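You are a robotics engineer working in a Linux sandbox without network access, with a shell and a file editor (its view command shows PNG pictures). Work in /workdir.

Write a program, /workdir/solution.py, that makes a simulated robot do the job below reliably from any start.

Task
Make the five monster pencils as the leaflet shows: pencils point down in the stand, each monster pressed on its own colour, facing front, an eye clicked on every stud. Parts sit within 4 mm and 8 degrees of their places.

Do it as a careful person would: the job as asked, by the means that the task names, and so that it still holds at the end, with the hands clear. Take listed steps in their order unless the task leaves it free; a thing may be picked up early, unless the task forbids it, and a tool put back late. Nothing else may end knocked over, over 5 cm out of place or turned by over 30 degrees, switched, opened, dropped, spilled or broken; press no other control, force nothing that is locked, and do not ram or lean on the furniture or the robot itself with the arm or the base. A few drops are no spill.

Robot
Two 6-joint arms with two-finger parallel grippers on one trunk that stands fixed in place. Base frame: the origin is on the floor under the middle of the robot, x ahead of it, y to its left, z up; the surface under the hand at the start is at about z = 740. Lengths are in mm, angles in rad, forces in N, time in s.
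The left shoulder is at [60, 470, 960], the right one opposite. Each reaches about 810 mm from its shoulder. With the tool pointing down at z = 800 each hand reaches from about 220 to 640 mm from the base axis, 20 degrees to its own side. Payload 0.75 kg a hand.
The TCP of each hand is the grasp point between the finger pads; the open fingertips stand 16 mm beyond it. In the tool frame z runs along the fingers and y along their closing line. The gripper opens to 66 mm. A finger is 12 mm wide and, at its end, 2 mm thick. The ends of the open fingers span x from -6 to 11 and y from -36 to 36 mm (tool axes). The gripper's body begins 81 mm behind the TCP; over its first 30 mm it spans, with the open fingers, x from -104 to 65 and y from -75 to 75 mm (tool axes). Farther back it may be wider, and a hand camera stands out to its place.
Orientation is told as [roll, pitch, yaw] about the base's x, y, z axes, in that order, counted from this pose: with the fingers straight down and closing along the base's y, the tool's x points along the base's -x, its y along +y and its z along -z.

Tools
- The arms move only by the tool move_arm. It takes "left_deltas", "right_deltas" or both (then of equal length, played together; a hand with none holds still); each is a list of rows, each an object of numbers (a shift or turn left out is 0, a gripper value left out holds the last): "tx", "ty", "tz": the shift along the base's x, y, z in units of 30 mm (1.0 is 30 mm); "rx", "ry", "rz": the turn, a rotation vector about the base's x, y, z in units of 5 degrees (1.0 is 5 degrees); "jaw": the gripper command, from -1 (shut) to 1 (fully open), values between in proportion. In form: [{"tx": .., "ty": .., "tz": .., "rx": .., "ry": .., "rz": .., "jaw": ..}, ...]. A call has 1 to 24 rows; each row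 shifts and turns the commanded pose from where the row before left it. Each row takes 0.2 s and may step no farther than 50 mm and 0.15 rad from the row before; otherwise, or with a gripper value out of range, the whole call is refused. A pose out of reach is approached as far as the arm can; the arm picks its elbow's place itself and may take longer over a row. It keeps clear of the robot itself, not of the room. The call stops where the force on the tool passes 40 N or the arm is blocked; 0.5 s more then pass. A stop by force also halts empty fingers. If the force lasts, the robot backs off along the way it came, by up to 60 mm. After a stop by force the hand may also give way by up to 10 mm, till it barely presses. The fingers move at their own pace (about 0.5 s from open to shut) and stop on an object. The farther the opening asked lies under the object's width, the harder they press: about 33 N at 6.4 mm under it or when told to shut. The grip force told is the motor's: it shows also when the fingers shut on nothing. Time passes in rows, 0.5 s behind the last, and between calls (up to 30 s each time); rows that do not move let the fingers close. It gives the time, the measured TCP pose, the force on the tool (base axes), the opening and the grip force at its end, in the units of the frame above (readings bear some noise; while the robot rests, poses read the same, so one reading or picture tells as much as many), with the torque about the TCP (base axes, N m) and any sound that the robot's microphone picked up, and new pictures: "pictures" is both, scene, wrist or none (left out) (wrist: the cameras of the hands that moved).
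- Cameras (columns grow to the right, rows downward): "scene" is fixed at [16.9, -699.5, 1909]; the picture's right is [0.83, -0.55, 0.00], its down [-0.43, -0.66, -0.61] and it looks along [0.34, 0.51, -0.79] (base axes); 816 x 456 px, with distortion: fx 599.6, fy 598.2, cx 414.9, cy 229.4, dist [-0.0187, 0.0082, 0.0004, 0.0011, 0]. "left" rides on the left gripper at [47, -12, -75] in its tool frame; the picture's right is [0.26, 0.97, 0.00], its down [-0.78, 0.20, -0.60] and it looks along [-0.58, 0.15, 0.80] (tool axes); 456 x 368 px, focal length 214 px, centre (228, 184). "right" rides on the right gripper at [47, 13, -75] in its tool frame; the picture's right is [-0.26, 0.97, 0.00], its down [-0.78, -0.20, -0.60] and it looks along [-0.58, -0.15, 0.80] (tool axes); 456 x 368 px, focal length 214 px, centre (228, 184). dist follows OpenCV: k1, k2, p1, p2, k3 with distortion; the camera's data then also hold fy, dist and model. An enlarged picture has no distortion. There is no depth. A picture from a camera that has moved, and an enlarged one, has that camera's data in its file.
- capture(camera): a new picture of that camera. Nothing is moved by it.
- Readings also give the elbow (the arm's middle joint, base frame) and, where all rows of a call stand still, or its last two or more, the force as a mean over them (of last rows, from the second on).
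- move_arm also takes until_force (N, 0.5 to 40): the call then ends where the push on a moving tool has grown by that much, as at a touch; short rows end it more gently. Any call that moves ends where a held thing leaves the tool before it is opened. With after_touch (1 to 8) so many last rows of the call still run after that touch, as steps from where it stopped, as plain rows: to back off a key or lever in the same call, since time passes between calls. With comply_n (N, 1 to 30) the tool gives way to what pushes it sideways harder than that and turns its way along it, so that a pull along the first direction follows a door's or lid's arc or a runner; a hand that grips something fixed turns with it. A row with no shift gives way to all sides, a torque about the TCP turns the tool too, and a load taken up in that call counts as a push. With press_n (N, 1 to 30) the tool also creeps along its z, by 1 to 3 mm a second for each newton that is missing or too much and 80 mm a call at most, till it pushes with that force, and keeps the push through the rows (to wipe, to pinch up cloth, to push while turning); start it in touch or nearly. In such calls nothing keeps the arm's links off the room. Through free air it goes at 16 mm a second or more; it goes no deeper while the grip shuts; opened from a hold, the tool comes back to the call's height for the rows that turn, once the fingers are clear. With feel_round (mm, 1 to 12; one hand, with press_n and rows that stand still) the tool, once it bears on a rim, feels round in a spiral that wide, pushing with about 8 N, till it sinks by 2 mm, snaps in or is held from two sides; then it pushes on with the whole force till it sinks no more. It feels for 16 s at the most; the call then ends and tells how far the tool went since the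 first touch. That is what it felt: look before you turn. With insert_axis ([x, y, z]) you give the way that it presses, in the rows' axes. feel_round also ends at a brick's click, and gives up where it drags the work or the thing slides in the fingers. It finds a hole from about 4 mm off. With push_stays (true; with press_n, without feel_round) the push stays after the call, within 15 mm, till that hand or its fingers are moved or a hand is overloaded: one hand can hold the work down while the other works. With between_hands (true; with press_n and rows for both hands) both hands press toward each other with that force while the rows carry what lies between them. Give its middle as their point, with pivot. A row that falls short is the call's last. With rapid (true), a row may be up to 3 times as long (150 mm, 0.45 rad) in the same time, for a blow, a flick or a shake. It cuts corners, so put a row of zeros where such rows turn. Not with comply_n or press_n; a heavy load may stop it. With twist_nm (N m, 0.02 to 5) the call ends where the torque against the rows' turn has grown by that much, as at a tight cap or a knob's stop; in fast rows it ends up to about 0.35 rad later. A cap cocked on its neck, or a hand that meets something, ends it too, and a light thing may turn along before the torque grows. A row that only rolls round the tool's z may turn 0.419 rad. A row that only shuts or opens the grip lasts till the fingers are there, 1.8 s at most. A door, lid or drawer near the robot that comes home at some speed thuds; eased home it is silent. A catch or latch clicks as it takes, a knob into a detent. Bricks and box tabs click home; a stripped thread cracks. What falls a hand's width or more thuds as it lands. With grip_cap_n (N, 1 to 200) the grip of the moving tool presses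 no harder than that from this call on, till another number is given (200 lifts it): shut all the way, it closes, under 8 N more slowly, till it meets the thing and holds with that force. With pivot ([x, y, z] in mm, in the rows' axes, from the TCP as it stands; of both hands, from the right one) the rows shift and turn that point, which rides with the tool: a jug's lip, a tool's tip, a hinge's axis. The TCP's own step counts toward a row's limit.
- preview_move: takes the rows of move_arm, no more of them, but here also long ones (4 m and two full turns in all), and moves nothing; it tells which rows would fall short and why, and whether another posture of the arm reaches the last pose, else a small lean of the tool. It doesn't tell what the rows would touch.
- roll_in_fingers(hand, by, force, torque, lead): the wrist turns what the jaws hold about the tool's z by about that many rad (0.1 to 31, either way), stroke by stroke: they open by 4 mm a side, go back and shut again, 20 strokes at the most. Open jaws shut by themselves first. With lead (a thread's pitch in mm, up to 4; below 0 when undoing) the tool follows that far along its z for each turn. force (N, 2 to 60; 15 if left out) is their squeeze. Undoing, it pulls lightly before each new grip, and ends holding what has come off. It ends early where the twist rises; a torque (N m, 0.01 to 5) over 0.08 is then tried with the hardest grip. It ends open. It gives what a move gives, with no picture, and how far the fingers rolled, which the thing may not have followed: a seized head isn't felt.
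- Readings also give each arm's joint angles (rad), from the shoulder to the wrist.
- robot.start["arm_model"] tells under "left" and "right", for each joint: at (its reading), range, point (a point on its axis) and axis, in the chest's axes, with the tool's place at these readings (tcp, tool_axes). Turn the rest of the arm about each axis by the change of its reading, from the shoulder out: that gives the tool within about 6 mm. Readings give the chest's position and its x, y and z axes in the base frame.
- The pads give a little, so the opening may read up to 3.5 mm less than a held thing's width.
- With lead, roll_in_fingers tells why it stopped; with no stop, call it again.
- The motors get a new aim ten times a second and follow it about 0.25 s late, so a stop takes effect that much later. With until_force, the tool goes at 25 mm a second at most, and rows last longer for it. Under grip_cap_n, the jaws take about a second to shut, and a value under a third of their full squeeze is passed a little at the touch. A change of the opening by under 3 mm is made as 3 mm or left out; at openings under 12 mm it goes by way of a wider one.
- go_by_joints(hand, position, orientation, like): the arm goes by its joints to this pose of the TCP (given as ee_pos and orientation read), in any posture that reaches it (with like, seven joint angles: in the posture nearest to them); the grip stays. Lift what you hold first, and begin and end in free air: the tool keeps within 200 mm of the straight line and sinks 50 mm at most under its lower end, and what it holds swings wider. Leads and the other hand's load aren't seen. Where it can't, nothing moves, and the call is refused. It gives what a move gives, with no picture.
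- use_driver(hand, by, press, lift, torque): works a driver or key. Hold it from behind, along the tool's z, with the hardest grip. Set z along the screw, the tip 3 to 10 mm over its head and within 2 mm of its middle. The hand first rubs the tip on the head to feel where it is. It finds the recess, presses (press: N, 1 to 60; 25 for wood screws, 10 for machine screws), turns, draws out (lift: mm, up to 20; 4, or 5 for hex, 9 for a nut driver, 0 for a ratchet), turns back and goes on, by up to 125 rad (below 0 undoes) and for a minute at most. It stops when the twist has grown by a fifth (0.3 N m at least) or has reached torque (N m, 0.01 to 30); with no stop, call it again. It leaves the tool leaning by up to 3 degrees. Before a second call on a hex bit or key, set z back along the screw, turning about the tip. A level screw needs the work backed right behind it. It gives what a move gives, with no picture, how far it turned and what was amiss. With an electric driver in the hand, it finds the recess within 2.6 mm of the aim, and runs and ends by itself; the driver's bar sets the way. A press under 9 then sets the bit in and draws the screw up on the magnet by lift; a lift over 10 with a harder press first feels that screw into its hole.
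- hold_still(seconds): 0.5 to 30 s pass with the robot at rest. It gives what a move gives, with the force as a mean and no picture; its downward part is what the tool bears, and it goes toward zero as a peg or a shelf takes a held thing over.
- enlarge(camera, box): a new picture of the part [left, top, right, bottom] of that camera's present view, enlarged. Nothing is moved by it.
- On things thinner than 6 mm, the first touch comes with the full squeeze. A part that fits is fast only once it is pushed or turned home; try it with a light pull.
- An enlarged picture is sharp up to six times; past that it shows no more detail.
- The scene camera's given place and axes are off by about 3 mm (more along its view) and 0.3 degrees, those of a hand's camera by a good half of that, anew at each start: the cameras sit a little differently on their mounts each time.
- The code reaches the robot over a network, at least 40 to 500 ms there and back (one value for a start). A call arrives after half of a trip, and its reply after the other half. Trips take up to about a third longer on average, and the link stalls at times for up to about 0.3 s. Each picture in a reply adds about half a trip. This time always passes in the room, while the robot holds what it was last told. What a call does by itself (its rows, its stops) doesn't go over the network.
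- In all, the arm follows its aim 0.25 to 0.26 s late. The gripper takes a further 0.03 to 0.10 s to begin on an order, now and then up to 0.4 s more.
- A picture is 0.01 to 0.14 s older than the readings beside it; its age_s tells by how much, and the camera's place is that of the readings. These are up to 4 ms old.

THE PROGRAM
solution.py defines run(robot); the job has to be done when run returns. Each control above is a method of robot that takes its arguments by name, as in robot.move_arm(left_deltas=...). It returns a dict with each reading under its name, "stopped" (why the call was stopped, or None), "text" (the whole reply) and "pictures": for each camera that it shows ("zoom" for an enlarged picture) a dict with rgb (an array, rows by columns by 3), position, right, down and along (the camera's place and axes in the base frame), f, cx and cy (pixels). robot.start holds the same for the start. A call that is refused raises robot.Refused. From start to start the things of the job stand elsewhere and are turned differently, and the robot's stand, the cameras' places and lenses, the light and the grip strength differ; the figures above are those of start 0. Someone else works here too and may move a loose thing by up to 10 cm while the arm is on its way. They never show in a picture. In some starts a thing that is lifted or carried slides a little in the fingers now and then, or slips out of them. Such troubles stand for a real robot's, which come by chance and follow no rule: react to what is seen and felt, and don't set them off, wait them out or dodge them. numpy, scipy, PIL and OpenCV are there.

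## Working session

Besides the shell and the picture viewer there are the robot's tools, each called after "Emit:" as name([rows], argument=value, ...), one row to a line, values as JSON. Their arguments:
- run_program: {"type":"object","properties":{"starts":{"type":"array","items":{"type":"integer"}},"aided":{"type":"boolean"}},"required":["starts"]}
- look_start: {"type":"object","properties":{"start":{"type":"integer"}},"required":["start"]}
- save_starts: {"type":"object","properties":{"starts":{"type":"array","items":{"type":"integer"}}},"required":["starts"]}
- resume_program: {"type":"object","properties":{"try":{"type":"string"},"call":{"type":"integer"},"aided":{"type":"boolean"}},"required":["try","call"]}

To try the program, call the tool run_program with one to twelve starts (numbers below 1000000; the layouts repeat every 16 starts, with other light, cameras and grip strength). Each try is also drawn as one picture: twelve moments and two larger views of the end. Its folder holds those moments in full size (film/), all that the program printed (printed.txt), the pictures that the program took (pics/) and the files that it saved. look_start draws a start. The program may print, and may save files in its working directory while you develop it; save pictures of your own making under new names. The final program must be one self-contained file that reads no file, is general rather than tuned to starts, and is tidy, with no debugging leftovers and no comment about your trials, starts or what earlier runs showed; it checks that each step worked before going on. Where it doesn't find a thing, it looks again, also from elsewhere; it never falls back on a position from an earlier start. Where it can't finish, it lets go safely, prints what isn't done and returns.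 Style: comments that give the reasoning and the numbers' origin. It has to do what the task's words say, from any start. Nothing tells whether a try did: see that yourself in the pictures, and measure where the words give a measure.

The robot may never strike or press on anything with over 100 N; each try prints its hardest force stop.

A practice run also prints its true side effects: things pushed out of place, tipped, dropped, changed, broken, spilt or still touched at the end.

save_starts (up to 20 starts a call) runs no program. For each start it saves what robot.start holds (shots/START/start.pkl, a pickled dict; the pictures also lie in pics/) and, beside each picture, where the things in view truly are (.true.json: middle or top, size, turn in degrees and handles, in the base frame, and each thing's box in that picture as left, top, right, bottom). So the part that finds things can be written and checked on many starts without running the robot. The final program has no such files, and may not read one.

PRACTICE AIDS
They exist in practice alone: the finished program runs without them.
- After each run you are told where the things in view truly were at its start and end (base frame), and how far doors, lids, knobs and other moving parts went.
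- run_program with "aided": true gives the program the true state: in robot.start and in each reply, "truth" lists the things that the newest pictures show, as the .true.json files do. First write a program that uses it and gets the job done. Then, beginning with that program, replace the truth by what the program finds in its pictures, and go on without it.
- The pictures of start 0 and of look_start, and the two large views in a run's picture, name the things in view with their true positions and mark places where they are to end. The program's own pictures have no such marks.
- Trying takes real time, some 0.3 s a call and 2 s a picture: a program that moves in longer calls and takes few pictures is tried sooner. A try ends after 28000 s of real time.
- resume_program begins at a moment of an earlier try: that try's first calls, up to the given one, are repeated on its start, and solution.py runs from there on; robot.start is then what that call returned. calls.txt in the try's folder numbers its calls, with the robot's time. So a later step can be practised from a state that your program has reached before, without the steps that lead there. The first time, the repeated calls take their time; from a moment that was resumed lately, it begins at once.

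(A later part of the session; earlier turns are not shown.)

```bash
cd /workdir && cat src/h_plan.py src/i_survey.py src/s_dev.py
```

```text
# ---------------------------------------------------------------- choosing poses

LIFT = 50.      # a monster's peg is 28 deep in it


def near(solids, point, within):
    return [s for s in solids if distance(point, [s]) < within]


def vantage(arm, points, rises, wish, hidden_by, keep_off):
    """Joint angles for a look at the first of the points that shows them all, and their cost.

    The line of sight rises by one of `rises` (degrees); `wish` puts a cost on its direction. It
    lies in the plane between the open fingers, 10 to 50 degrees off the tool's axis, which may
    be spun round it. It has to pass `hidden_by`, and the arm has to keep off `keep_off`.
    """
    side, rise, far, off, spin = combinations(np.arange(36), rises, (135, 170, 220, 290, 380),
                                              (10, 30, 50), np.arange(-120, 121, 30.))
    frame = turn(2, np.radians(10 * side)) @ turn(1, -np.radians(rise))
    sight, R = frame[:, :, 0], frame @ turn(0, np.radians(spin)) @ tool(0, 90 - off)
    camera = points[0] - far[:, None] * sight
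    p = camera - R @ arm.mount[0]
    q = arm.joints(p, R)
    cost = (arm.strain(q) + 0.12 * np.nan_to_num(np.abs(q - arm.q).sum(1)) + (far - 135) / 90
            + 0.1 * (np.abs(spin) / 90 + np.abs(off - 30) / 20) + wish(sight) + arm.rig.whim(12)[side // 3])
    order = np.flatnonzero(np.isfinite(cost))
    for point in points:
        cost[order] += 4 * ramp(arm.outlook(((point - p[order])[:, None] @ R[order])[:, 0]), 25, 0) ** 2
    order = order[np.argsort(cost[order])]
    line = points[0] + np.linspace(0.06, 1, 30)[:, None, None] * (camera[order] - points[0])
    order = order[distance(line, near(hidden_by, points[0], 380)).min(0) > 5]
    for first in range(0, len(order), 80):
        some = order[first:first + 80]
        some = some[arm.clearance(q[some], keep_off, OPEN) > 16]
        if len(some):
            return q[some[0]], cost[some[0]]
    return None, np.inf


def grips_for(kind):
    """The ways to hold a kind of part, a cost for each, and the opening to come at it with.

    The pads' middle is at x 2.5, and the fingers end at z 16.
    """
    if kind == 'pencil':        # 10 behind its middle, which is between the rack's rails
        tilt, depth = combinations((70, 80, 90, 60), (8, 13, 15))
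        R, cost = tool(0, tilt), np.abs(tilt - 70) / 40 + (depth - 8) / 5
        at = np.c_[np.full(len(R), 2.5), 0 * depth, depth] - 10 * R[:, 2]
        return Grip(at, np.swapaxes(R, 1, 2)), cost, 26.
    if kind == 'monster':       # across its width or its depth, as square as may be
        face, askew, tilt = combinations((0, 90, -90, 180), np.arange(-24, 25, 6.), (28, 34, 40, 46, 52, 60))
        R, cost = tool(face + askew, tilt), (askew / 24) ** 2 + 0.2 * (face % 180 > 0) + ((tilt - 38) / 20) ** 2
        return Grip(np.tile([2.5, 0, 6], (len(R), 1)), np.swapaxes(R, 1, 2)), cost, 60.
    # An eye: a pad had better miss the pupil, 3 in radius. Past a roll of 105 the camera can't see
    # under the eye. The fingers reach as far past its middle as keeps their lowest corner 2.8 over its foot.
    azimuth, tilt, roll = combinations(np.arange(-180, 180, 10.), np.arange(12, 53, 8.), np.arange(-105, 106, 15.))
    R = tool(azimuth, tilt, roll)
    past = (EYE_HEIGHT - 2.8 - np.abs(R[:, 2, :2]) @ [6, 16.5]) / -R[:, 2, 2]
    cost = 0.3 * (roll / 90) ** 2 + 1.2 * ramp(np.abs(R[:, :, 1] @ PUPIL), 6, 9.2) ** 2 + 0.3 * ramp(past, 5, 3)
    at, fit = np.c_[np.full(len(R), 2.5), 0 * past, 16 - np.minimum(past, 5.5)], past > 3.2
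    return Grip(at[fit], np.swapaxes(R[fit], 1, 2)), cost[fit], 28.


def effort(arm, grips, place, axes, solids, gap, rise=LIFT):
    """For each grip, the cost of holding a part at a pose and `rise` over it; infinite if it can't be.

    A nearly straight elbow and a turned forearm both make fine moves and pushes go astray.
    Fingertips may come close to the mat; from other things the hand should keep 8.
    """
    p, R = grips.pose(place, axes)
    q, above = arm.joints(p, R), arm.joints(p + rise * UP, R)
    elbow = np.minimum(q[..., 2], above[..., 2])
    awkward = 2.5 * ramp(elbow, 1.2, 0.75) ** 2 + 0.3 * (np.abs(q[..., 3]) + np.abs(q - above).sum(-1))
    cost = np.where(elbow > 0.75, arm.strain(q) + arm.strain(above) + awkward, np.inf)
    reached = np.isfinite(cost)
    room, over_mat = (arm.clearance(q[reached], some, gap) for some in (near(solids[1:], place, 250), solids[:1]))
    tight = 4 * ramp(room, 8, 0) ** 3 + ramp(over_mat, 3, -1) ** 2
    cost[reached] += np.where((room > 0.5) & (over_mat > -0.5), tight, np.inf)
    return cost


def efforts(rig, kind, place, axes, solids, rise=LIFT):
    """The effort for each arm and each grip of a kind of part."""
    grips, _, gap = grips_for(kind)
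    return np.array([effort(arm, grips, place, axes, solids, gap, rise) for arm in rig.arms])


def taking(rig, part):
    """The cost of taking a part where it is, for each arm and grip."""
    return grips_for(part.kind)[1] + efforts(rig, part.kind, part.place, part.axes, rig.world.solids([part]))


def cheapest(rig, part, costs):
    """The arm and the grip with the least cost."""
    if not np.isfinite(costs.min()):
        raise Trouble('no hand can bring the %s to its place' % part)
    side, index = np.unravel_index(np.argmin(costs + 0.5 * rig.whim(costs.shape)), costs.shape)
    grip = grips_for(part.kind)[0].only(index)
    log('  grip', part, rig.arms[side].name, 'az', np.degrees(heading(grip.axes[2])), 'tilt', np.degrees(np.arccos(-grip.axes[2, 2])), 'slant', np.degrees(grip.axes[1, 2]), 'xz', grip.axes[0, 2], 'cost', costs.min())  #dev
    return rig.arms[side], grip


def stops(world, part):
    """Poses of a part at rest on the mat (upright, but a pencil lying) with room for a hand round it.

    The mat reaches 195 in front of the stand's middle.
    """
    x, y = combinations((-95, -120, -145, -165), np.arange(-160, 161, 40))
    spots = world.holes[2] + np.c_[x, y, 0 * x] @ world.front().T
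    spots[:, 2] = world.level + {'pencil': 3.5, 'monster': -SOCKET, 'eye': EYE_HEIGHT}[part.kind]
    others = world.solids([part])[1:] + [solid(blank, radius=15) for blank in world.blanks]
    balls = part.balls()
    room = distance(spots + 10 * UP, others)
    poses = [(spot, lying(axes[:, 0]) if part.kind == 'pencil' else axes)
             for spot in spots[room > min(45, room.max() - 8)] for axes in turn(2, np.radians(np.arange(-180, 180, 30)))]
    return [(place, axes) for place, axes in poses
            if (distance(place + balls[:, :3] @ axes.T, near(others, place, 110)) > balls[:, 3] + 12).all()]


def choose(rig, part, placing):
    """The arm and grip to take a part with; and a pose on the mat, if it has to change grips there.

    `placing` is the cost of doing the job with each arm and grip. A change costs 1, and is
    looked for only where the best single grip is a bad one.
    """
    world, (grips, liking, gap), first = rig.world, grips_for(part.kind), taking(rig, part)
    plans = [(np.min(first + placing), first + placing, None)]
    if plans[0][0] > 4:
        useful, bare = np.isfinite(np.minimum(first, placing)).any(0), world.solids()[:3]
        for stop in stops(world, part):
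            there = np.full(first.shape, np.inf)
            there[:, useful] = [effort(arm, grips.only(useful), *stop, bare, gap) for arm in rig.arms]
            plans.append((np.min(first + there) + np.min(liking + there + placing) + 1, first + there, stop))
    cost, costs, stop = min(plans, key=lambda plan: plan[0])
    log('  choose', cost, plans[0][0], stop and (stop[0], np.degrees(heading(stop[1][:, 0])).round()))  #dev
    return *cheapest(rig, part, costs), stop


# ---------------------------------------------------------------- the survey

# Poses of the right hand (x, y, z, azimuth, tilt, roll); the left's are their mirror image, 100
# farther left, as the mat is. The first set looks down on the whole table. The second looks out
# from widely different postures, which the calibration needs.
OVERHEAD = [(x, y, 980, azimuth, -18, 0) for x, y, azimuth in (
    (350, -400, 10), (350, -270, 10), (410, -205, -20), (330, -30, -20), (350, -75, 10), (290, -140, 40), (410, -205, 40))]
OUTWARD = [(370, -170, 930, 20, -10, 0), (330, -300, 1050, 35, 30, 0), (500, -300, 940, 55, 45, 0),
           (500, -80, 1000, 5, 45, 0), (420, 30, 920, -10, 55, 0), (370, -170, 910, 10, 65, 0),
           (450, -150, 1000, 20, 45, 70), (470, -170, 990, 20, 45, -70), (520, 70, 960, 35, 50, 0)]
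TABLE = np.array([470., 65., 0.]), (250, 535)       # middle and half sizes of what the arms reach


def sweep(rig, poses):
    """Pictures with both hands, as (arm, reading, picture); from higher where things are in the way.

    Each further attempt looks from other places.
    """
    shift, shots = 35 * np.array([np.sin(3 * rig.failures), np.sin(4 * rig.failures), 0]), []
    for arm in rig.arms:
        rig.other(arm).park()
        for x, y, z, azimuth, tilt, roll in poses:
            places = shift + [x, y * arm.side + 50 * (1 - arm.side), z] + np.outer([0, 30, 60, 90], UP)
            q = arm.joints(places, tool(azimuth * arm.side, tilt, roll * arm.side))
            q = q[arm.clearance(q, arm.obstacles()) > 25]
            if len(q):
                arm.travel(q[0], hold=1, jaw=OPEN)
                picture = arm.picture()
                shots.append((arm, arm.reading, picture))
    return shots


def views_of(shots):
    return [arm.view(picture, reading) for arm, reading, picture in shots]


def white_balance(arm, views):
    """The gains that make the mat grey. Under the hand it is the bluer half; wood is the other."""
    mat = Mosaic(views, np.array([440., 100 - 200 * arm.side, MAT]), (120, 200), 8)
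    pixels = mat.rgb[mat.seen & (mat.value < 250)] + 1
    blue = pixels[:, 2] / pixels[:, 0]
    return 1 / np.median((pixels / pixels.mean(1, keepdims=True))[blue > np.median(blue)], 0)


def over_table(world, views, height, step):
    return Mosaic(views, TABLE[0] + (world.level + height) * UP, TABLE[1], step)


def locate_stand(world, views):
    """Find the stand; what stands in it goes along."""
    holes, score = find_holes(over_table(world, views, STAND_HEIGHT, 2))
    log('  stand', holes[2], score)  #dev
    if score < 0.4:
        raise Trouble('the stand is not to be seen')
    for part in *world.pencils.values(), *world.monsters.values():
        if part.placed:
            part.move(part.place + holes[list(COLOURS).index(part.colour)] - world.hole(part.colour), part.axes)
    world.holes = holes


def locate_loose(world, views):
    """Find the parts on the table: in their rack, on their pegs or on the mat.

    One that was placed but not yet seen in its place may have fallen, so it is looked for too.
    """
    sheets = [over_table(world, views, height, 2) for height in (PENCIL_HEIGHT, 4)]
    for pencil in (p for p in world.pencils.values() if not p.checked):
        place, way, score = max((find_pencil(sheet, pencil.colour) for sheet in sheets), key=lambda f: f[2])
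        log('  found', pencil, place, way * 10, score)  #dev
        if score > 0.12:
            pencil.move(place, lying(way))
            pencil.placed = False
        elif not pencil.placed:
            raise Trouble('the %s is not to be seen' % pencil)
    sheet = over_table(world, views, PEG_HEIGHT + 5, 3)
    for monster in (m for m in world.monsters.values() if not m.checked):
        place, score = find_monster(sheet, monster.colour)
        log('  found', monster, place, score)  #dev
        if score > 0.4:
            peg = world.pegs.setdefault(monster.colour, place - 5 * UP)
            monster.move(np.r_[place[:2], peg[2] if norm(place - peg) < 15 else world.level - SOCKET], monster.axes)
            monster.placed = monster.known = False
        elif not monster.placed:
            raise Trouble('the %s is not to be seen' % monster)
    world.eyes = [eye for eye in world.eyes if eye.placed]
    sheet = over_table(world, views, EYE_HEIGHT + PUPIL[2], 1)
    allowed = 1. * (distance(sheet.grid, world.solids()[1:]) > 6)
    for blank in world.blanks:
        allowed[norm(sheet.grid - blank, axis=2) < 20] *= 0.6
    pupils = find_pupils(sheet, allowed, sum(len(studs_of(colour)) for colour in COLOURS) - len(world.eyes))
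    for place, score in (pupil for pupil in pupils if pupil[1] > 0.12):
        world.eyes.append(Part('eye', 'white', place - PUPIL))
        world.eyes[-1].doubt = ramp(score / pupils[0][1], 0.75, 0.4)
    log('  eyes', [(p[:2].round().tolist(), round(float(s), 2)) for p, s in pupils], find_pupils(sheet, allowed, len(pupils) + 1)[-1])  #dev


def first_survey(rig):
    """Calibrate, then find the stand, the fixtures and all parts."""
    world = rig.world = World()
    overhead = sweep(rig, OVERHEAD)
    shots = overhead + sweep(rig, OUTWARD)
    marks = calibrate(rig, shots)
    for arm in rig.arms:
        arm.balance = arm.balance * white_balance(arm, views_of(shot for shot in overhead if shot[0] is arm))
    views = views_of(shots)
    pickle.dump([v.__dict__ for v in views], open('over.pkl', 'wb'))  #dev
    # The calibration leaves all heights off by a few mm alike: by as much as makes the pencils sharpest.
    rack, rises = over_table(world, views, PENCIL_HEIGHT, 2), np.arange(-8, 8.1, 0.5)
    middle = np.median([find_pencil(rack, colour)[0] for colour in COLOURS], 0)
    world.level += rises[np.argmax([Mosaic(views, middle + (rise + 0.7) * UP, 90, 1).agreement() for rise in rises])]
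    locate_stand(world, views)
    world.fixtures.append(find_leaflet(marks))
    locate_loose(world, views)
    for pencil in world.pencils.values():       # the rack's two rails
        world.fixtures += [solid(pencil.place + pencil.axes @ [11, 0, along], (8, 22, 7), 0, pencil.axes)
                           for along in (-42, 48)]
    world.fixtures += [solid(peg - 20 * UP, (0, 0, 20), 4) for peg in world.pegs.values()]
    world.surveyed = True
    log('level', world.level)  #dev


def survey_again(rig):
    views = views_of(sweep(rig, OVERHEAD))
    pickle.dump([v.__dict__ for v in views], open('over%d.pkl' % rig.calls, 'wb'))  #dev
    locate_stand(rig.world, views)
    locate_loose(rig.world, views)


def checkpoint(rig, name):  #dev
    robot, rig.robot = rig.robot, None  #dev
    import io  #dev
    class P(pickle.Pickler):  #dev
        def persistent_id(s, o): return o.__name__ if isinstance(o, type) and o in (Rig, Arm, World, Part, Grip) else None  #dev
    def flat(o):  #dev
        return dict(o.__dict__)  #dev
    parts = rig.world.parts(); W = flat(rig.world)  #dev
    for k in ('pencils', 'monsters', 'eyes'): W.pop(k)  #dev
    A = [{**flat(a), 'rig': None, 'held': parts.index(a.held) if a.held else None, 'grip': a.grip and tuple(a.grip), 'imprint': None} for a in rig.arms]  #dev
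    pickle.dump((rig.calls, W, [{**flat(p), 'eyes': {k: parts.index(e) for k, e in p.eyes.items()}} for p in parts], A, getattr(rig, 'memo', {})), open('ck_%s.pkl' % name, 'wb')); rig.robot = robot  #dev
    log('CHECKPOINT', name, rig.calls)  #dev
def restore(robot, blob):  #dev
    import base64  #dev
    calls, W, P, A, memo = pickle.loads(base64.b64decode(blob)); w = World(); w.__dict__.update(W); parts = []  #dev
    for d in P:  #dev
        p = Part.__new__(Part); p.__dict__.update(d); parts.append(p)  #dev
        if p.kind == 'eye': w.eyes.append(p)  #dev
        else: getattr(w, p.kind + 's')[p.colour] = p  #dev
    for p in parts: p.eyes = {k: parts[i] for k, i in getattr(p, 'eyes', {}).items()}; p.doubt = getattr(p, 'doubt', 0.); p.known = getattr(p, 'known', False); p.finished = getattr(p, 'finished', False); p.checked = getattr(p, 'checked', p.placed)  #dev
    w.surveyed = True  #dev
    rig = Rig.__new__(Rig); rig.robot, rig.world, rig.calls, rig.truth, rig.nviews, rig.tag, rig.memo, rig.heard = robot, w, calls, robot.start.get('truth'), 0, '', memo, ''  #dev
    rig.time = rig.failures = 0  #dev
    rig.arms = tuple(Arm.__new__(Arm) for a in A)  #dev
    for a, d in zip(rig.arms, A): a.__dict__.update(d); a.rig = rig; a.held = None if d['held'] is None else parts[d['held']]; a.grip = d['grip'] and Grip(*d['grip'])  #dev
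    return rig  #dev
def true(rig, kind, p):  #dev
    T = [t for t in rig.truth or [] if t['name'].endswith(kind)]  #dev
    if not T: return None  #dev
    t = min(T, key=lambda t: norm(np.array(t['centre']) - p)); return t['centre'], t['yaw'] + 90, t['tilt']  #dev
def gap_to_truth(rig, part):  #dev
    t = true(rig, part.kind, part.place)  #dev
    return t and norm(part.place - t[0]) < 30 and ('T', part.place - t[0], round(np.degrees(heading(part.axes[:, 0])) - t[1]), t[2])  #dev

def peek(rig, arm, socket, monster):  #dev
    try:  #dev
        pt, line = arm.where(socket), np.array([1., 1, 0])  #dev
        for k in range(2):  #dev
            ob = face(rig, pt, (-4, 4, 12), athwart(line) if k else lambda s: 0 * s[:, 0], [monster], (50,))  #dev
            tag, rig.tag = rig.tag, 'peek ' + monster.colour; v = ob.zoom(pt + 24 * UP, 42); rig.tag = tag  #dev
            pickle.dump((monster.colour, arm.where(socket), monster.place, monster.axes, arm.pose(), v.__dict__), open('peeks.pkl', 'ab'))  #dev
            line = pt - v.place  #dev
    except Trouble as t: log('   peek', t)  #dev
    rig.other(arm).park()  #dev
```

```bash
cd /workdir && sed -n 98,118p src/k_job.py; cat src/d_see.py; cat /tmp/v4.py; cat dev/off.py; ls runs | tail -30
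```

```text
    drift = arm.drift(point)        # allowed for beforehand, so that the wrist can rest on the way down
    start = rotation(-drift * (free + 22)) @ R
    arm.slide(target + (free + 22) * UP - start @ point, start, step=8, hold=1)
    lags, waited = [], 0
    for _ in range(40):
        off, before = arm.where(point) - target, arm.lag(point)
        wait = free < off[2] < free + 3 and norm(off[:2]) > aside and waited < 4
        waited += wait
        sink = 0.1 if wait else 2.5 if -10 < off[2] < free + 9 else 5
        arm.nudge(point, target, rotation(-drift * max(off[2] - sink, 0)) @ R, (aside, aside, 1, 0.025, 0.025, 0.03), sink)
        height, lag = arm.where(point)[2] - target[2], arm.lag(point)
        if free < height < off[2] - 1 or not lags and height < off[2] - 1:
            lags += [before, lag]
        log('    down', arm.where(point) - target, np.degrees(turn_between(R, arm.pose()[1])), 'lag', arm.lag(point), arm.force)  #dev
        usual = max(lags if lags and height < free + 6 else lags + [17])    # 17 is the most of any posture
        if arm.rig.clicked() or height < -depth or lag > usual + most:
            break
    return max(lags, default=0.)


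def press(arm, point, target, R, friction, aside, depth):
# ---------------------------------------------------------------- what pictures show

# The leaflet's order, from the robot's left, with each colour's hue, the hue's spread (degrees)
# and its least saturation. Orange needs much, as wood has its hue; blue some, as the wall has.
COLOURS = {'green': (95, 40, 0.3), 'purple': (280, 30, 0.25), 'orange': (24, 9, 0.6),
           'blue': (220, 18, 0.38), 'red': (358, 13, 0.4)}


class Sheet:
    """Pictures resampled on a square grid of points, `step` apart along two unit directions."""

    def __init__(self, centre, directions, half, step):
        self.centre, self.directions, self.step = centre, np.array(directions), step
        self.at = self.offsets(*np.broadcast_to(half, 2))
        self.grid = centre + self.at @ self.directions

    def offsets(self, across, along=None):
        ticks = [np.arange(-n, n + 1) * self.step for n in (int(across / self.step), int((along or across) / self.step))]
        return np.stack(np.meshgrid(*ticks), -1)

    def show(self, rgb):
        self.rgb = rgb.astype(np.float32)
        self.hue, self.saturation, self.value = np.moveaxis(cv2.cvtColor(self.rgb, cv2.COLOR_RGB2HSV), -1, 0)
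        self.grey = self.rgb.mean(2)

    def blur(self, image, sigma):
        return cv2.GaussianBlur(image.astype(np.float32), (0, 0), sigma / self.step)

    def hued(self, colour, wider=1.):
        hue, spread, _ = COLOURS[colour]
        return ramp(np.abs((self.hue - hue + 180) % 360 - 180), 1.5 * wider * spread, wider * spread) * (self.value > 12)

    def tint(self, colour, wider=1.):
        least = COLOURS[colour][2]
        return self.hued(colour, wider) * ramp(self.saturation, least - 0.08, least + 0.08)

    def mean(self, image, where):
        """The mean of an image over a mask (made from `offsets`), laid round each grid point."""
        return cv2.filter2D(image.astype(np.float32), -1, where / where.sum(), borderType=cv2.BORDER_REPLICATE)

    def ring(self, image, inner, outer, squash=1.):
        r = norm(self.offsets(outer) / [1, squash], axis=2)
        return self.mean(image, (r >= inner) & (r <= outer))

    def all_round(self, radius, squash=1.):
        """The darkest of eight spots on a circle round each point."""
        at = self.offsets(1.5 * radius) / [1, squash]
        return np.min([self.mean(self.grey, norm(at - radius * way, axis=2) < 0.33 * radius)
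                       for way in turn(2, np.arange(8) * np.pi / 4)[:, :2, 0]], 0)

    def dark_spot(self, radius, around, squash=1.):
        """How much darker a disc round each point is than all on a circle `around` it, as a share."""
        return 1 - (self.ring(self.grey, 0, radius, squash) + 3) / (self.all_round(around, squash) + 3)

    def rim(self, shade, mask, sigma, faint):
        """Round each point: the share of a mask's outline across which the shade falls outward.

        A fall of `faint` for each mm counts half, and no stronger one counts more than whole.
        """
        slope, inward = (np.array(np.gradient(self.blur(image, sigma), self.step)) for image in (shade, mask))
        slope, inward = slope / (norm(slope, axis=0) + faint), inward / norm(inward, axis=0).sum()
        return sum(cv2.filter2D(a, -1, b) for a, b in zip(slope, inward))

    def best(self, score):
        """The grid point with the highest score, and that score."""
        i = np.unravel_index(np.argmax(score), score.shape)
        return self.grid[i], score[i]


class Mosaic(Sheet):
    """The median of some views on a plane, level unless told; sharp for what lies in that plane."""

    def __init__(self, views, centre, half, step, directions=np.eye(3)[:2]):
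        super().__init__(centre, directions, half, step)
        self.layers, self.usable = [], []
        for view in views:      # a view flatter than 25 degrees is mostly hidden by other things
            steep = np.abs(unit(self.grid - view.place) @ np.cross(*directions)) > 0.42
            self.usable.append(steep & (view.sample(self.grid, view.open) > 0))
            self.layers.append(np.where(self.usable[-1][..., None], view.sample(self.grid), np.uint8(255)))
        count, ranked = np.sum(self.usable, 0), np.sort(self.layers, axis=0)
        self.show(np.mean([np.take_along_axis(ranked, k[None, ..., None], 0)[0]
                           for k in (np.maximum(count - 1, 0) // 2, count // 2)], 0))
        self.seen = count >= min(2, len(views) // 3 + 1)

    def agreement(self):
        """How well the views' fine detail coincides."""
        detail = []
        for layer, usable in zip(self.layers, self.usable):
            shade = np.log(layer + np.float32(20))
            inner = cv2.erode(usable.astype(np.uint8), np.ones((int(20 / self.step),) * 2))
            detail.append((shade - self.blur(shade, 4)) * inner[..., None])
        return (np.sum(detail, 0) ** 2).sum() - np.square(detail).sum()


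def cylinder(radius, low, high, axes=np.eye(3)):
    """Points round both rims of a cylinder along the z of `axes`."""
    rim = radius * turn(2, np.arange(24) * np.pi / 12)[:, :, 0]
    return np.r_[rim + low * UP, rim + high * UP] @ axes.T


class Patch(Sheet):
    """One view round a point, upright and square to the line of sight."""

    def __init__(self, view, centre, half, step=0.2):
        self.sight = unit(centre - view.place)
        right = unit(np.cross(self.sight, UP))
        super().__init__(centre, [right, np.cross(right, self.sight)], half, step)
        self.view, self.open = view, view.sample(self.grid, view.open) > 0
        self.show(view.sample(self.grid))

    def outline(self, size, *bodies):
        """A mask, `size` to each side, of how convex bodies (as points round the origin) show here."""
        mask = np.zeros(self.offsets(size).shape[:2], np.uint8)
        for body in bodies:
            nearer = 1 / (1 + body @ self.sight / norm(self.centre - self.view.place))
            corners = (nearer[:, None] * body @ self.directions.T / self.step + len(mask) // 2) * 16
            cv2.fillConvexPoly(mask, cv2.convexHull(corners.round().astype(np.int32)), 1, shift=4)
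        return mask

    def contrast(self, feature, mask, rim):
        """Round each point: the feature just within the mask's edge, less that just outside it."""
        depth = [cv2.distanceTransform(m, cv2.DIST_L2, 5) * self.step for m in (mask, 1 - mask)]
        inside, outside = (self.mean(feature, (d > 0) & (d < rim)) for d in depth)
        return inside - outside

    def seen_from(self, score, offset):
        """A score for a thing at this offset from a point, as a score for that point."""
        nearer = 1 / (1 + offset @ self.sight / norm(self.centre - self.view.place))
        shift = nearer * self.directions @ offset / self.step
        return cv2.warpAffine(score, np.c_[np.eye(2), -shift], score.shape[::-1])

    def peak(self, score, reach):
        """The middle of the score's highest peak within reach of the centre, as a sighting."""
        score = np.where(norm(self.at, axis=2) <= reach, score, 0)
        top, height = self.best(score)
        weight = np.maximum(score - 0.85 * height, 0) * (norm(self.grid - top, axis=2) < 2) + 1e-12
        self.found = np.tensordot(weight / weight.sum(), self.grid), height  #dev
        return Sighting(self.view.place, np.tensordot(weight / weight.sum(), self.grid), height)


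class Sighting(NamedTuple):
    """A line of sight from a camera through a point, and how plain the thing there was."""
    camera: np.ndarray
    point: np.ndarray
    score: float

    def nearest(self, point):
        ray = unit(self.point - self.camera)
        return self.camera + ray * (ray @ (point - self.camera))

    def at_height(self, z):
        return self.camera + (self.point - self.camera) * (z - self.camera[2]) / (self.point[2] - self.camera[2])


def meeting(sightings, guess=None):
    """Where lines of sight meet, and by how much they miss; a guess settles what they leave open."""
    places = np.array([s.camera for s in sightings])
    rays = unit(np.array([s.point for s in sightings]) - places)
    if guess is None:
        point = crossing(places, rays)
    else:
        point = crossing(np.r_[places, [guess] * 3], np.r_[rays, np.eye(3)], [1.] * len(rays) + [1e-3] * 3)
    return point, norm(np.cross(point - places, rays), axis=1).max()


exec(open('/workdir/dev/off.py').read())
def loadp(run):
    L=[]
    with open(f'/workdir/runs/{run}/peeks.pkl','rb') as f:
        while 1:
            try: L.append(pickle.load(f))
            except EOFError: break
    return L
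if __name__=='__main__':
  ims=[]
  for run in ('035_start112','035_start123','035_start116'):
    for c,sock,place,axes,pose,d in loadp(run):
        v=mk(d); im=mark(v,sock+24*UP,42,260,(sock,2),(place+22*axes[:,2],2)); s=unit(sock-v.place)
        cv2.putText(im,'%s %d az%d el%d'%(run[-3:],v.n,np.degrees(heading(s)),np.degrees(np.arcsin(s[2]))),(3,14),0,.5,(255,0,0),1); ims.append(im)
  print(len(ims)); save(ims[:28],7)
"""offline: load a survey run and calibrate"""
import os,sys,pickle; os.environ['LOGF']='/dev/null'; exec(open('/workdir/solution.py').read()); OUT=sys.stdout
sys.path.insert(0,'/workdir/dev'); from u import grid
class FakeRobot:
    def __init__(s,n): s.start=pickle.load(open(f'/workdir/shots/{n%16}/start.pkl','rb'))
def survey_of(run):
    D=pickle.load(open(f'/workdir/runs/{run}/D.pkl','rb')); rig=Rig(FakeRobot(int(run.split('start')[1])),World()); shots=[]
    for name,reading,rgb,mount,lens,truth in D:
        arm=rig.arms[name=='right']; arm.mount=arm.told_mount=mount; arm.lens=lens; arm.reading=reading
        v=arm.view(dict(rgb=rgb,f=lens[0],cx=lens[1][0],cy=lens[1][1])); v.truth=truth; shots.append((arm,reading,v))
    return rig,shots
def mk(d):
    v=View.__new__(View); v.__dict__.update(d); return v
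def views_of(r): return [mk(d) for n,d in pickle.load(open(f'/tmp/{r}.pkl','rb'))]
def loadv(run):
    L=[]
    with open(f'/workdir/runs/{run}/views.pkl','rb') as f:
        while 1:
            try: L.append(mk(pickle.load(f)))
            except EOFError: break
    return L
def patch(v,c,half,n=120):
    z=unit(c-v.place); x=unit(np.cross(z,UP)); y=np.cross(z,x); g=np.linspace(-half,half,n)
    return v.sample(c+g[None,:,None]*x+g[:,None,None]*y)
def save(ims,n,f='/tmp/a.png'): cv2.imwrite(f,grid([np.ascontiguousarray(i[...,::-1]) if i.ndim==3 else i for i in ims],n))
def survey_views(run): return [mk({**d,'arm':n}) for n,d in pickle.load(open(f'/workdir/runs/{run}/survey.pkl','rb'))]
SHIFT={0:(0,0),8:(0,0),10:(0,0),12:(0,0),1:(-50,0),3:(-50,0),2:(-50,50),4:(-100,150),5:(0,50),6:(-50,100),14:(-50,100),7:(-100,0),9:(-100,0),11:(0,100),13:(0,100),15:(-100,100)}
TP=dict(purple=233,red=271,blue=309,green=347,orange=385); TM=dict(green=(530,-242,-81),orange=(530,-317,-93),purple=(615,-205,-90),red=(615,-280,-85),blue=(615,-355,-104))
def surveyed(run):
    S,cal,marks,T=pickle.load(open(f'/workdir/runs/{run}/S.pkl','rb')); n=int(run.split('start')[1]); rig=Rig(FakeRobot(n),World())
    for a,(o,m) in zip(rig.arms,cal): a.offset,a.mount=o,m
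    return rig,[(rig.arms[nm=='right'],r,p) for nm,r,p in S],marks,T,np.r_[SHIFT[n%16],0]
R22=['022_start%d'%n for n in (8,20,23,27,30,31,34,44)]
def top(m): return np.ascontiguousarray(np.clip(m,0,255).astype(np.uint8).swapaxes(0,1)[::-1,::-1])
def prep(r):
    rig,shots,marks,T,d=surveyed(r)
    for arm in rig.arms:
        V=[a.view(p,q) for a,q,p in shots if a is arm][:6]
        m=Mosaic(V,np.array([440.,100-200*arm.side,749]),(120,200),8); px=m.rgb[m.seen&(m.value<250)]; b=px[:,2]/px[:,0]; g=np.median((px/px.mean(1,keepdims=True))[b>np.median(b)],0); arm.balance=1/g
    return [a.view(p,q) for a,q,p in shots],marks,T,d
def old(n):
    V=loadv(f'021_start{n}'); S=survey_views(f'021_start{n}')
    for v in V+S: v.open=np.ones(v.rgb.shape[:2],np.uint8)
    m=Mosaic([S[k] for k in (12,13,14,15)],np.array([440.,-100,749]),(120,200),8); px=m.rgb[m.seen&(m.value<250)&(m.value>70)]; b=px[:,2]/px[:,0]; g=np.median((px/px.mean(1,keepdims=True))[b>np.median(b)],0)
    for v in V: v.rgb=np.minimum(v.rgb/g,255).astype(np.uint8)
    return V
def mark(v,c,half,n,*pts):
    im=patch(v,c,half,n).copy(); z=unit(c-v.place); x=unit(np.cross(z,UP)); y=np.cross(z,x)
    for p,r in pts:
        d=p-v.place; d=d*((c-v.place)@z)/(d@z)+v.place-c; cv2.circle(im,(int(16*((d@x+half)/2/half*(n-1))),int(16*((d@y+half)/2/half*(n-1)))),int(16*r*n/2/half),(0,255,0),1,cv2.LINE_AA,4)
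    return im
import base64
class Rb: start={}
def ck(r,n): return restore(Rb,base64.b64encode(open(f'/workdir/runs/{r}/ck_{n}.pkl','rb').read()))
026_start14
026_start15
026_start2
026_start5
026_start9
027_start7
028_start7
029_start7
030_start48
030_start52
030_start55
030_start59
031_start64
031_start68
031_start71
031_start75
032_start80
032_start85
032_start91
033_start100
033_start103
033_start107
033_start96
034_start96
035_start112
035_start116
035_start119
035_start123
036_start116
036_start119
```

```bash
cd /workdir && grep -n "PUPIL =\|EYE_HEIGHT =\|PUPIL,\|EYE_HEIGHT," src/e_find.py | head; cat dev/ed.py; cat dev/fakeall.sh; cat dev/fake.py | head -80; cat dev/sum.sh
```

```text
9:EYE_HEIGHT, PUPIL = 9.7, np.array([-9.2, 0., 5.1])      # the ball's middle; the pupil from there
def sub(f,a,b,cnt=1):
    f='/workdir/src/'+f; s=open(f).read(); assert a in s,(f,a[:60]); open(f,'w').write(s.replace(a,b,cnt))
def between(f,a,b,new):
    f='/workdir/src/'+f; s=open(f).read(); i=s.index(a); j=s.index(b,i) if b else len(s); open(f,'w').write(s[:i]+new+s[j:])
def add(f,t): open('/workdir/src/'+f,'a').write(t)
cd /workdir; for p in "0 4" "1 2" "5 6" "7 11" "15 13"; do for n in $p; do python3 dev/fake.py $n & done; wait; done; for n in 0 4 1 2 5 6 7 11 15 13; do echo $n staged $(grep -c "choose.*array" /tmp/fake$n.txt) $(grep "yaw" /tmp/fake$n.txt | awk '{print $2}') maxcost $(grep "grip .*cost" /tmp/fake$n.txt | awk '{print $NF}' | sort -n | tail -3) look $(grep "look " /tmp/fake$n.txt | awk '{print $NF}' | sort -n | tail -3); grep -E "TROUBLE|Error|line |MARGIN|OVERLAP|BLOCKED|NO CLICK" /tmp/fake$n.txt | head -12; done
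"""kinematic smoke test without vision: python3 dev/fake.py layout"""
import sys,os
exec(open('/workdir/dev/off.py').read()); os.chdir('/tmp'); OUT=open('/tmp/fake%s.txt'%sys.argv[1],'w',buffering=1)
n=int(sys.argv[1]); d=np.r_[SHIFT[n%16],0]
class Fake:
    class Refused(Exception): pass
    def __init__(s):
        s.start=pickle.load(open(f'/workdir/shots/{n%16}/start.pkl','rb')); s.t=0; s.pics=0; s.gap={'left':66,'right':66}; s.q={}
    def move_arm(s,**k):
        r={'stopped':None,'text':''}
        for a in rig.arms:
            q=s.q.setdefault(a.name,a.reading.copy()); rows=k.get(a.name+'_deltas',[]); assert len(rows)<=24
            p,R=a.chain(q)[2:]
            for row in rows:
                t=30*np.array([row.get(x,0) for x in('tx','ty','tz')]); w=np.radians(5)*np.array([row.get(x,0) for x in('rx','ry','rz')]); assert norm(t)<50 and norm(w)<0.15,(t,w)
                p=p+t; R=rotation(w)@R; s.t+=.2
                for _ in range(3):
                    _,_,p0,R0=a.chain(q); q=q+np.linalg.solve(a.jacobian(q),np.r_[p-p0,turn_between(R0,R)])
                if 'jaw' in row:
                    g=(row['jaw']+1)*33
                    if g<1:
                        part=min(rig.world.parts(),key=lambda P:norm(P.place-p)); g={'pencil':6,'monster':38,'eye':17.3}[part.kind]
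                    s.gap[a.name]=g
            s.q[a.name]=q; x=s.__dict__.setdefault('x'+a.name,q+SAG); x=np.clip(x,q+SAG-PLAY/2,q+SAG+PLAY/2); s.__dict__['x'+a.name]=x
            _,_,p,R=a.chain(x)
            r.update({a.name+'_joint angles':np.insert(x,2,0),a.name+'_ee_pos':p,a.name+'_orientation':Rotation.from_matrix(R@DOWNWARD).as_euler('xyz'),a.name+'_finger_gap':s.gap[a.name],a.name+'_force':[0,0,0]})
            if a.held and rows and a.held.place[2]>900:
                z=(p+R@a.grip.at)[2]
                if z<{'monster':931,'eye':963,'pencil':0}[a.held.kind] and norm((p[:2]-rig.world.holes[:,:2]),axis=1).min()<30: r['text']='heard: snap'
        s.t+=.7; r['time']=s.t; return r
robot=Fake(); rig=Rig(robot,World()); _log=log; log=lambda *a: None if a[0]=="    >>" else _log(*a)
class DV:
    def __init__(s,a): p,R=a.pose(); s.place=p+R@a.mount[0]; robot.pics+=1
def zoom(a,point,half):
    at,l=a.pixel(a.local(point))
    if (at<0).any() or (at>a.lens[2]).any(): raise Trouble('camera does not face')
    m=np.minimum(at,a.lens[2]-at).min()/l
    if m<14: log('MARGIN',m)
    return DV(a)
Arm.zoom=zoom; Arm.picture=lambda a:None; Arm.view=lambda a,p:DV(a); Rig.kept=lambda s,v:v
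S=lambda v,g:Sighting(v.place,g,1.)
sight_ball=sight_pupil=lambda v,g,r:S(v,g); sight_stud=sight_top=sight_shaft=lambda v,c,g,r:S(v,g); sight_crown=lambda v,m,g,r,t=0:(S(v,g),0.)
face_turn=lambda v,c,p,a,t:(heading(rig.world.monsters[c].axes[:,0]),1.); inspect_pencil=lambda *a:None; checkpoint=lambda *a:None
def inspect_eye(rig,e): face(rig,e.place,(-75,-67,-59),from_above,[e]).zoom(e.place,36); e.known=True; e.move(e.place,turn(2,heading(e.axes[:,0])))
class Mosaic:
    def __init__(s,v,c,*a): s.c=c; s.at=np.zeros((1,1,2))
    ring=blur=lambda *a:1; grey=0
    def best(s,x): return s.c,1
def survey_again(*a): pass
class Imprint:
    def __init__(s,a,at,k): s.centre=at; robot.pics+=1
    def since(s,e): return np.zeros(3),1.,1.
w=rig.world; w.surveyed=True; w.holes=np.array([[525,20+66*k,805.] for k in (2,1,0,-1,-2)])+d
old=ck('023_start7','pencils').world; w.fixtures=[f+np.r_[d-[-100,0,0],np.zeros(13)] for f in old.fixtures[:1]]
for c in COLOURS:
    w.pencils[c].move(np.array([507.,TP[c],767])+d,lying(old.pencils[c].axes[:,2] if 0 else np.array([1.,0,0]))); w.monsters[c].move(np.array([*TM[c][:2],792.])+d,turn(2,np.radians(TM[c][2]+90))); w.pegs[c]=w.monsters[c].place
    p=w.pencils[c]; w.fixtures+=[solid(p.place+p.axes@[11,0,al],(8,22,7),0,p.axes) for al in(-42,48)]+[solid(w.pegs[c]-20*UP,(0,0,20),4)]
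rng=np.random.default_rng(n)
for i,xy in enumerate([(432,-120),(432,-172),(432,-223),(432,-276),(377,-145),(377,-199),(377,-250),(377,-302)]): w.eyes.append(Part('eye','white',np.r_[xy,758.7]+d,turn(2,rng.uniform(-3,3) if i==n%8 else 0.)))
rig.time=0
for a in rig.arms: a.aim=a.reading-SAG; robot.q[a.name]=a.aim.copy()
t=time.time(); work(rig); print(n,'calls',rig.calls,'sim',round(robot.t),'pics',robot.pics,'cpu',round(time.time()-t),'undone',len(undone(w)))
# usage: sum.sh run  -> compact trace of monster/eye steps
sed -n '/== press_monster/,$p' /workdir/runs/$1/o.txt | grep "${2:-imprint\|CLICK\|BLOCKED\|TROUBLE\|^== \|hover\|gripped\|readings\|  grip \|monster \[\|>>}" | sed "s/array//g; s/  */ /g; s/('T', (/T/g; s/\[ /[/g; s/ xz.*cost/ cost/" | cut -c1-165
```

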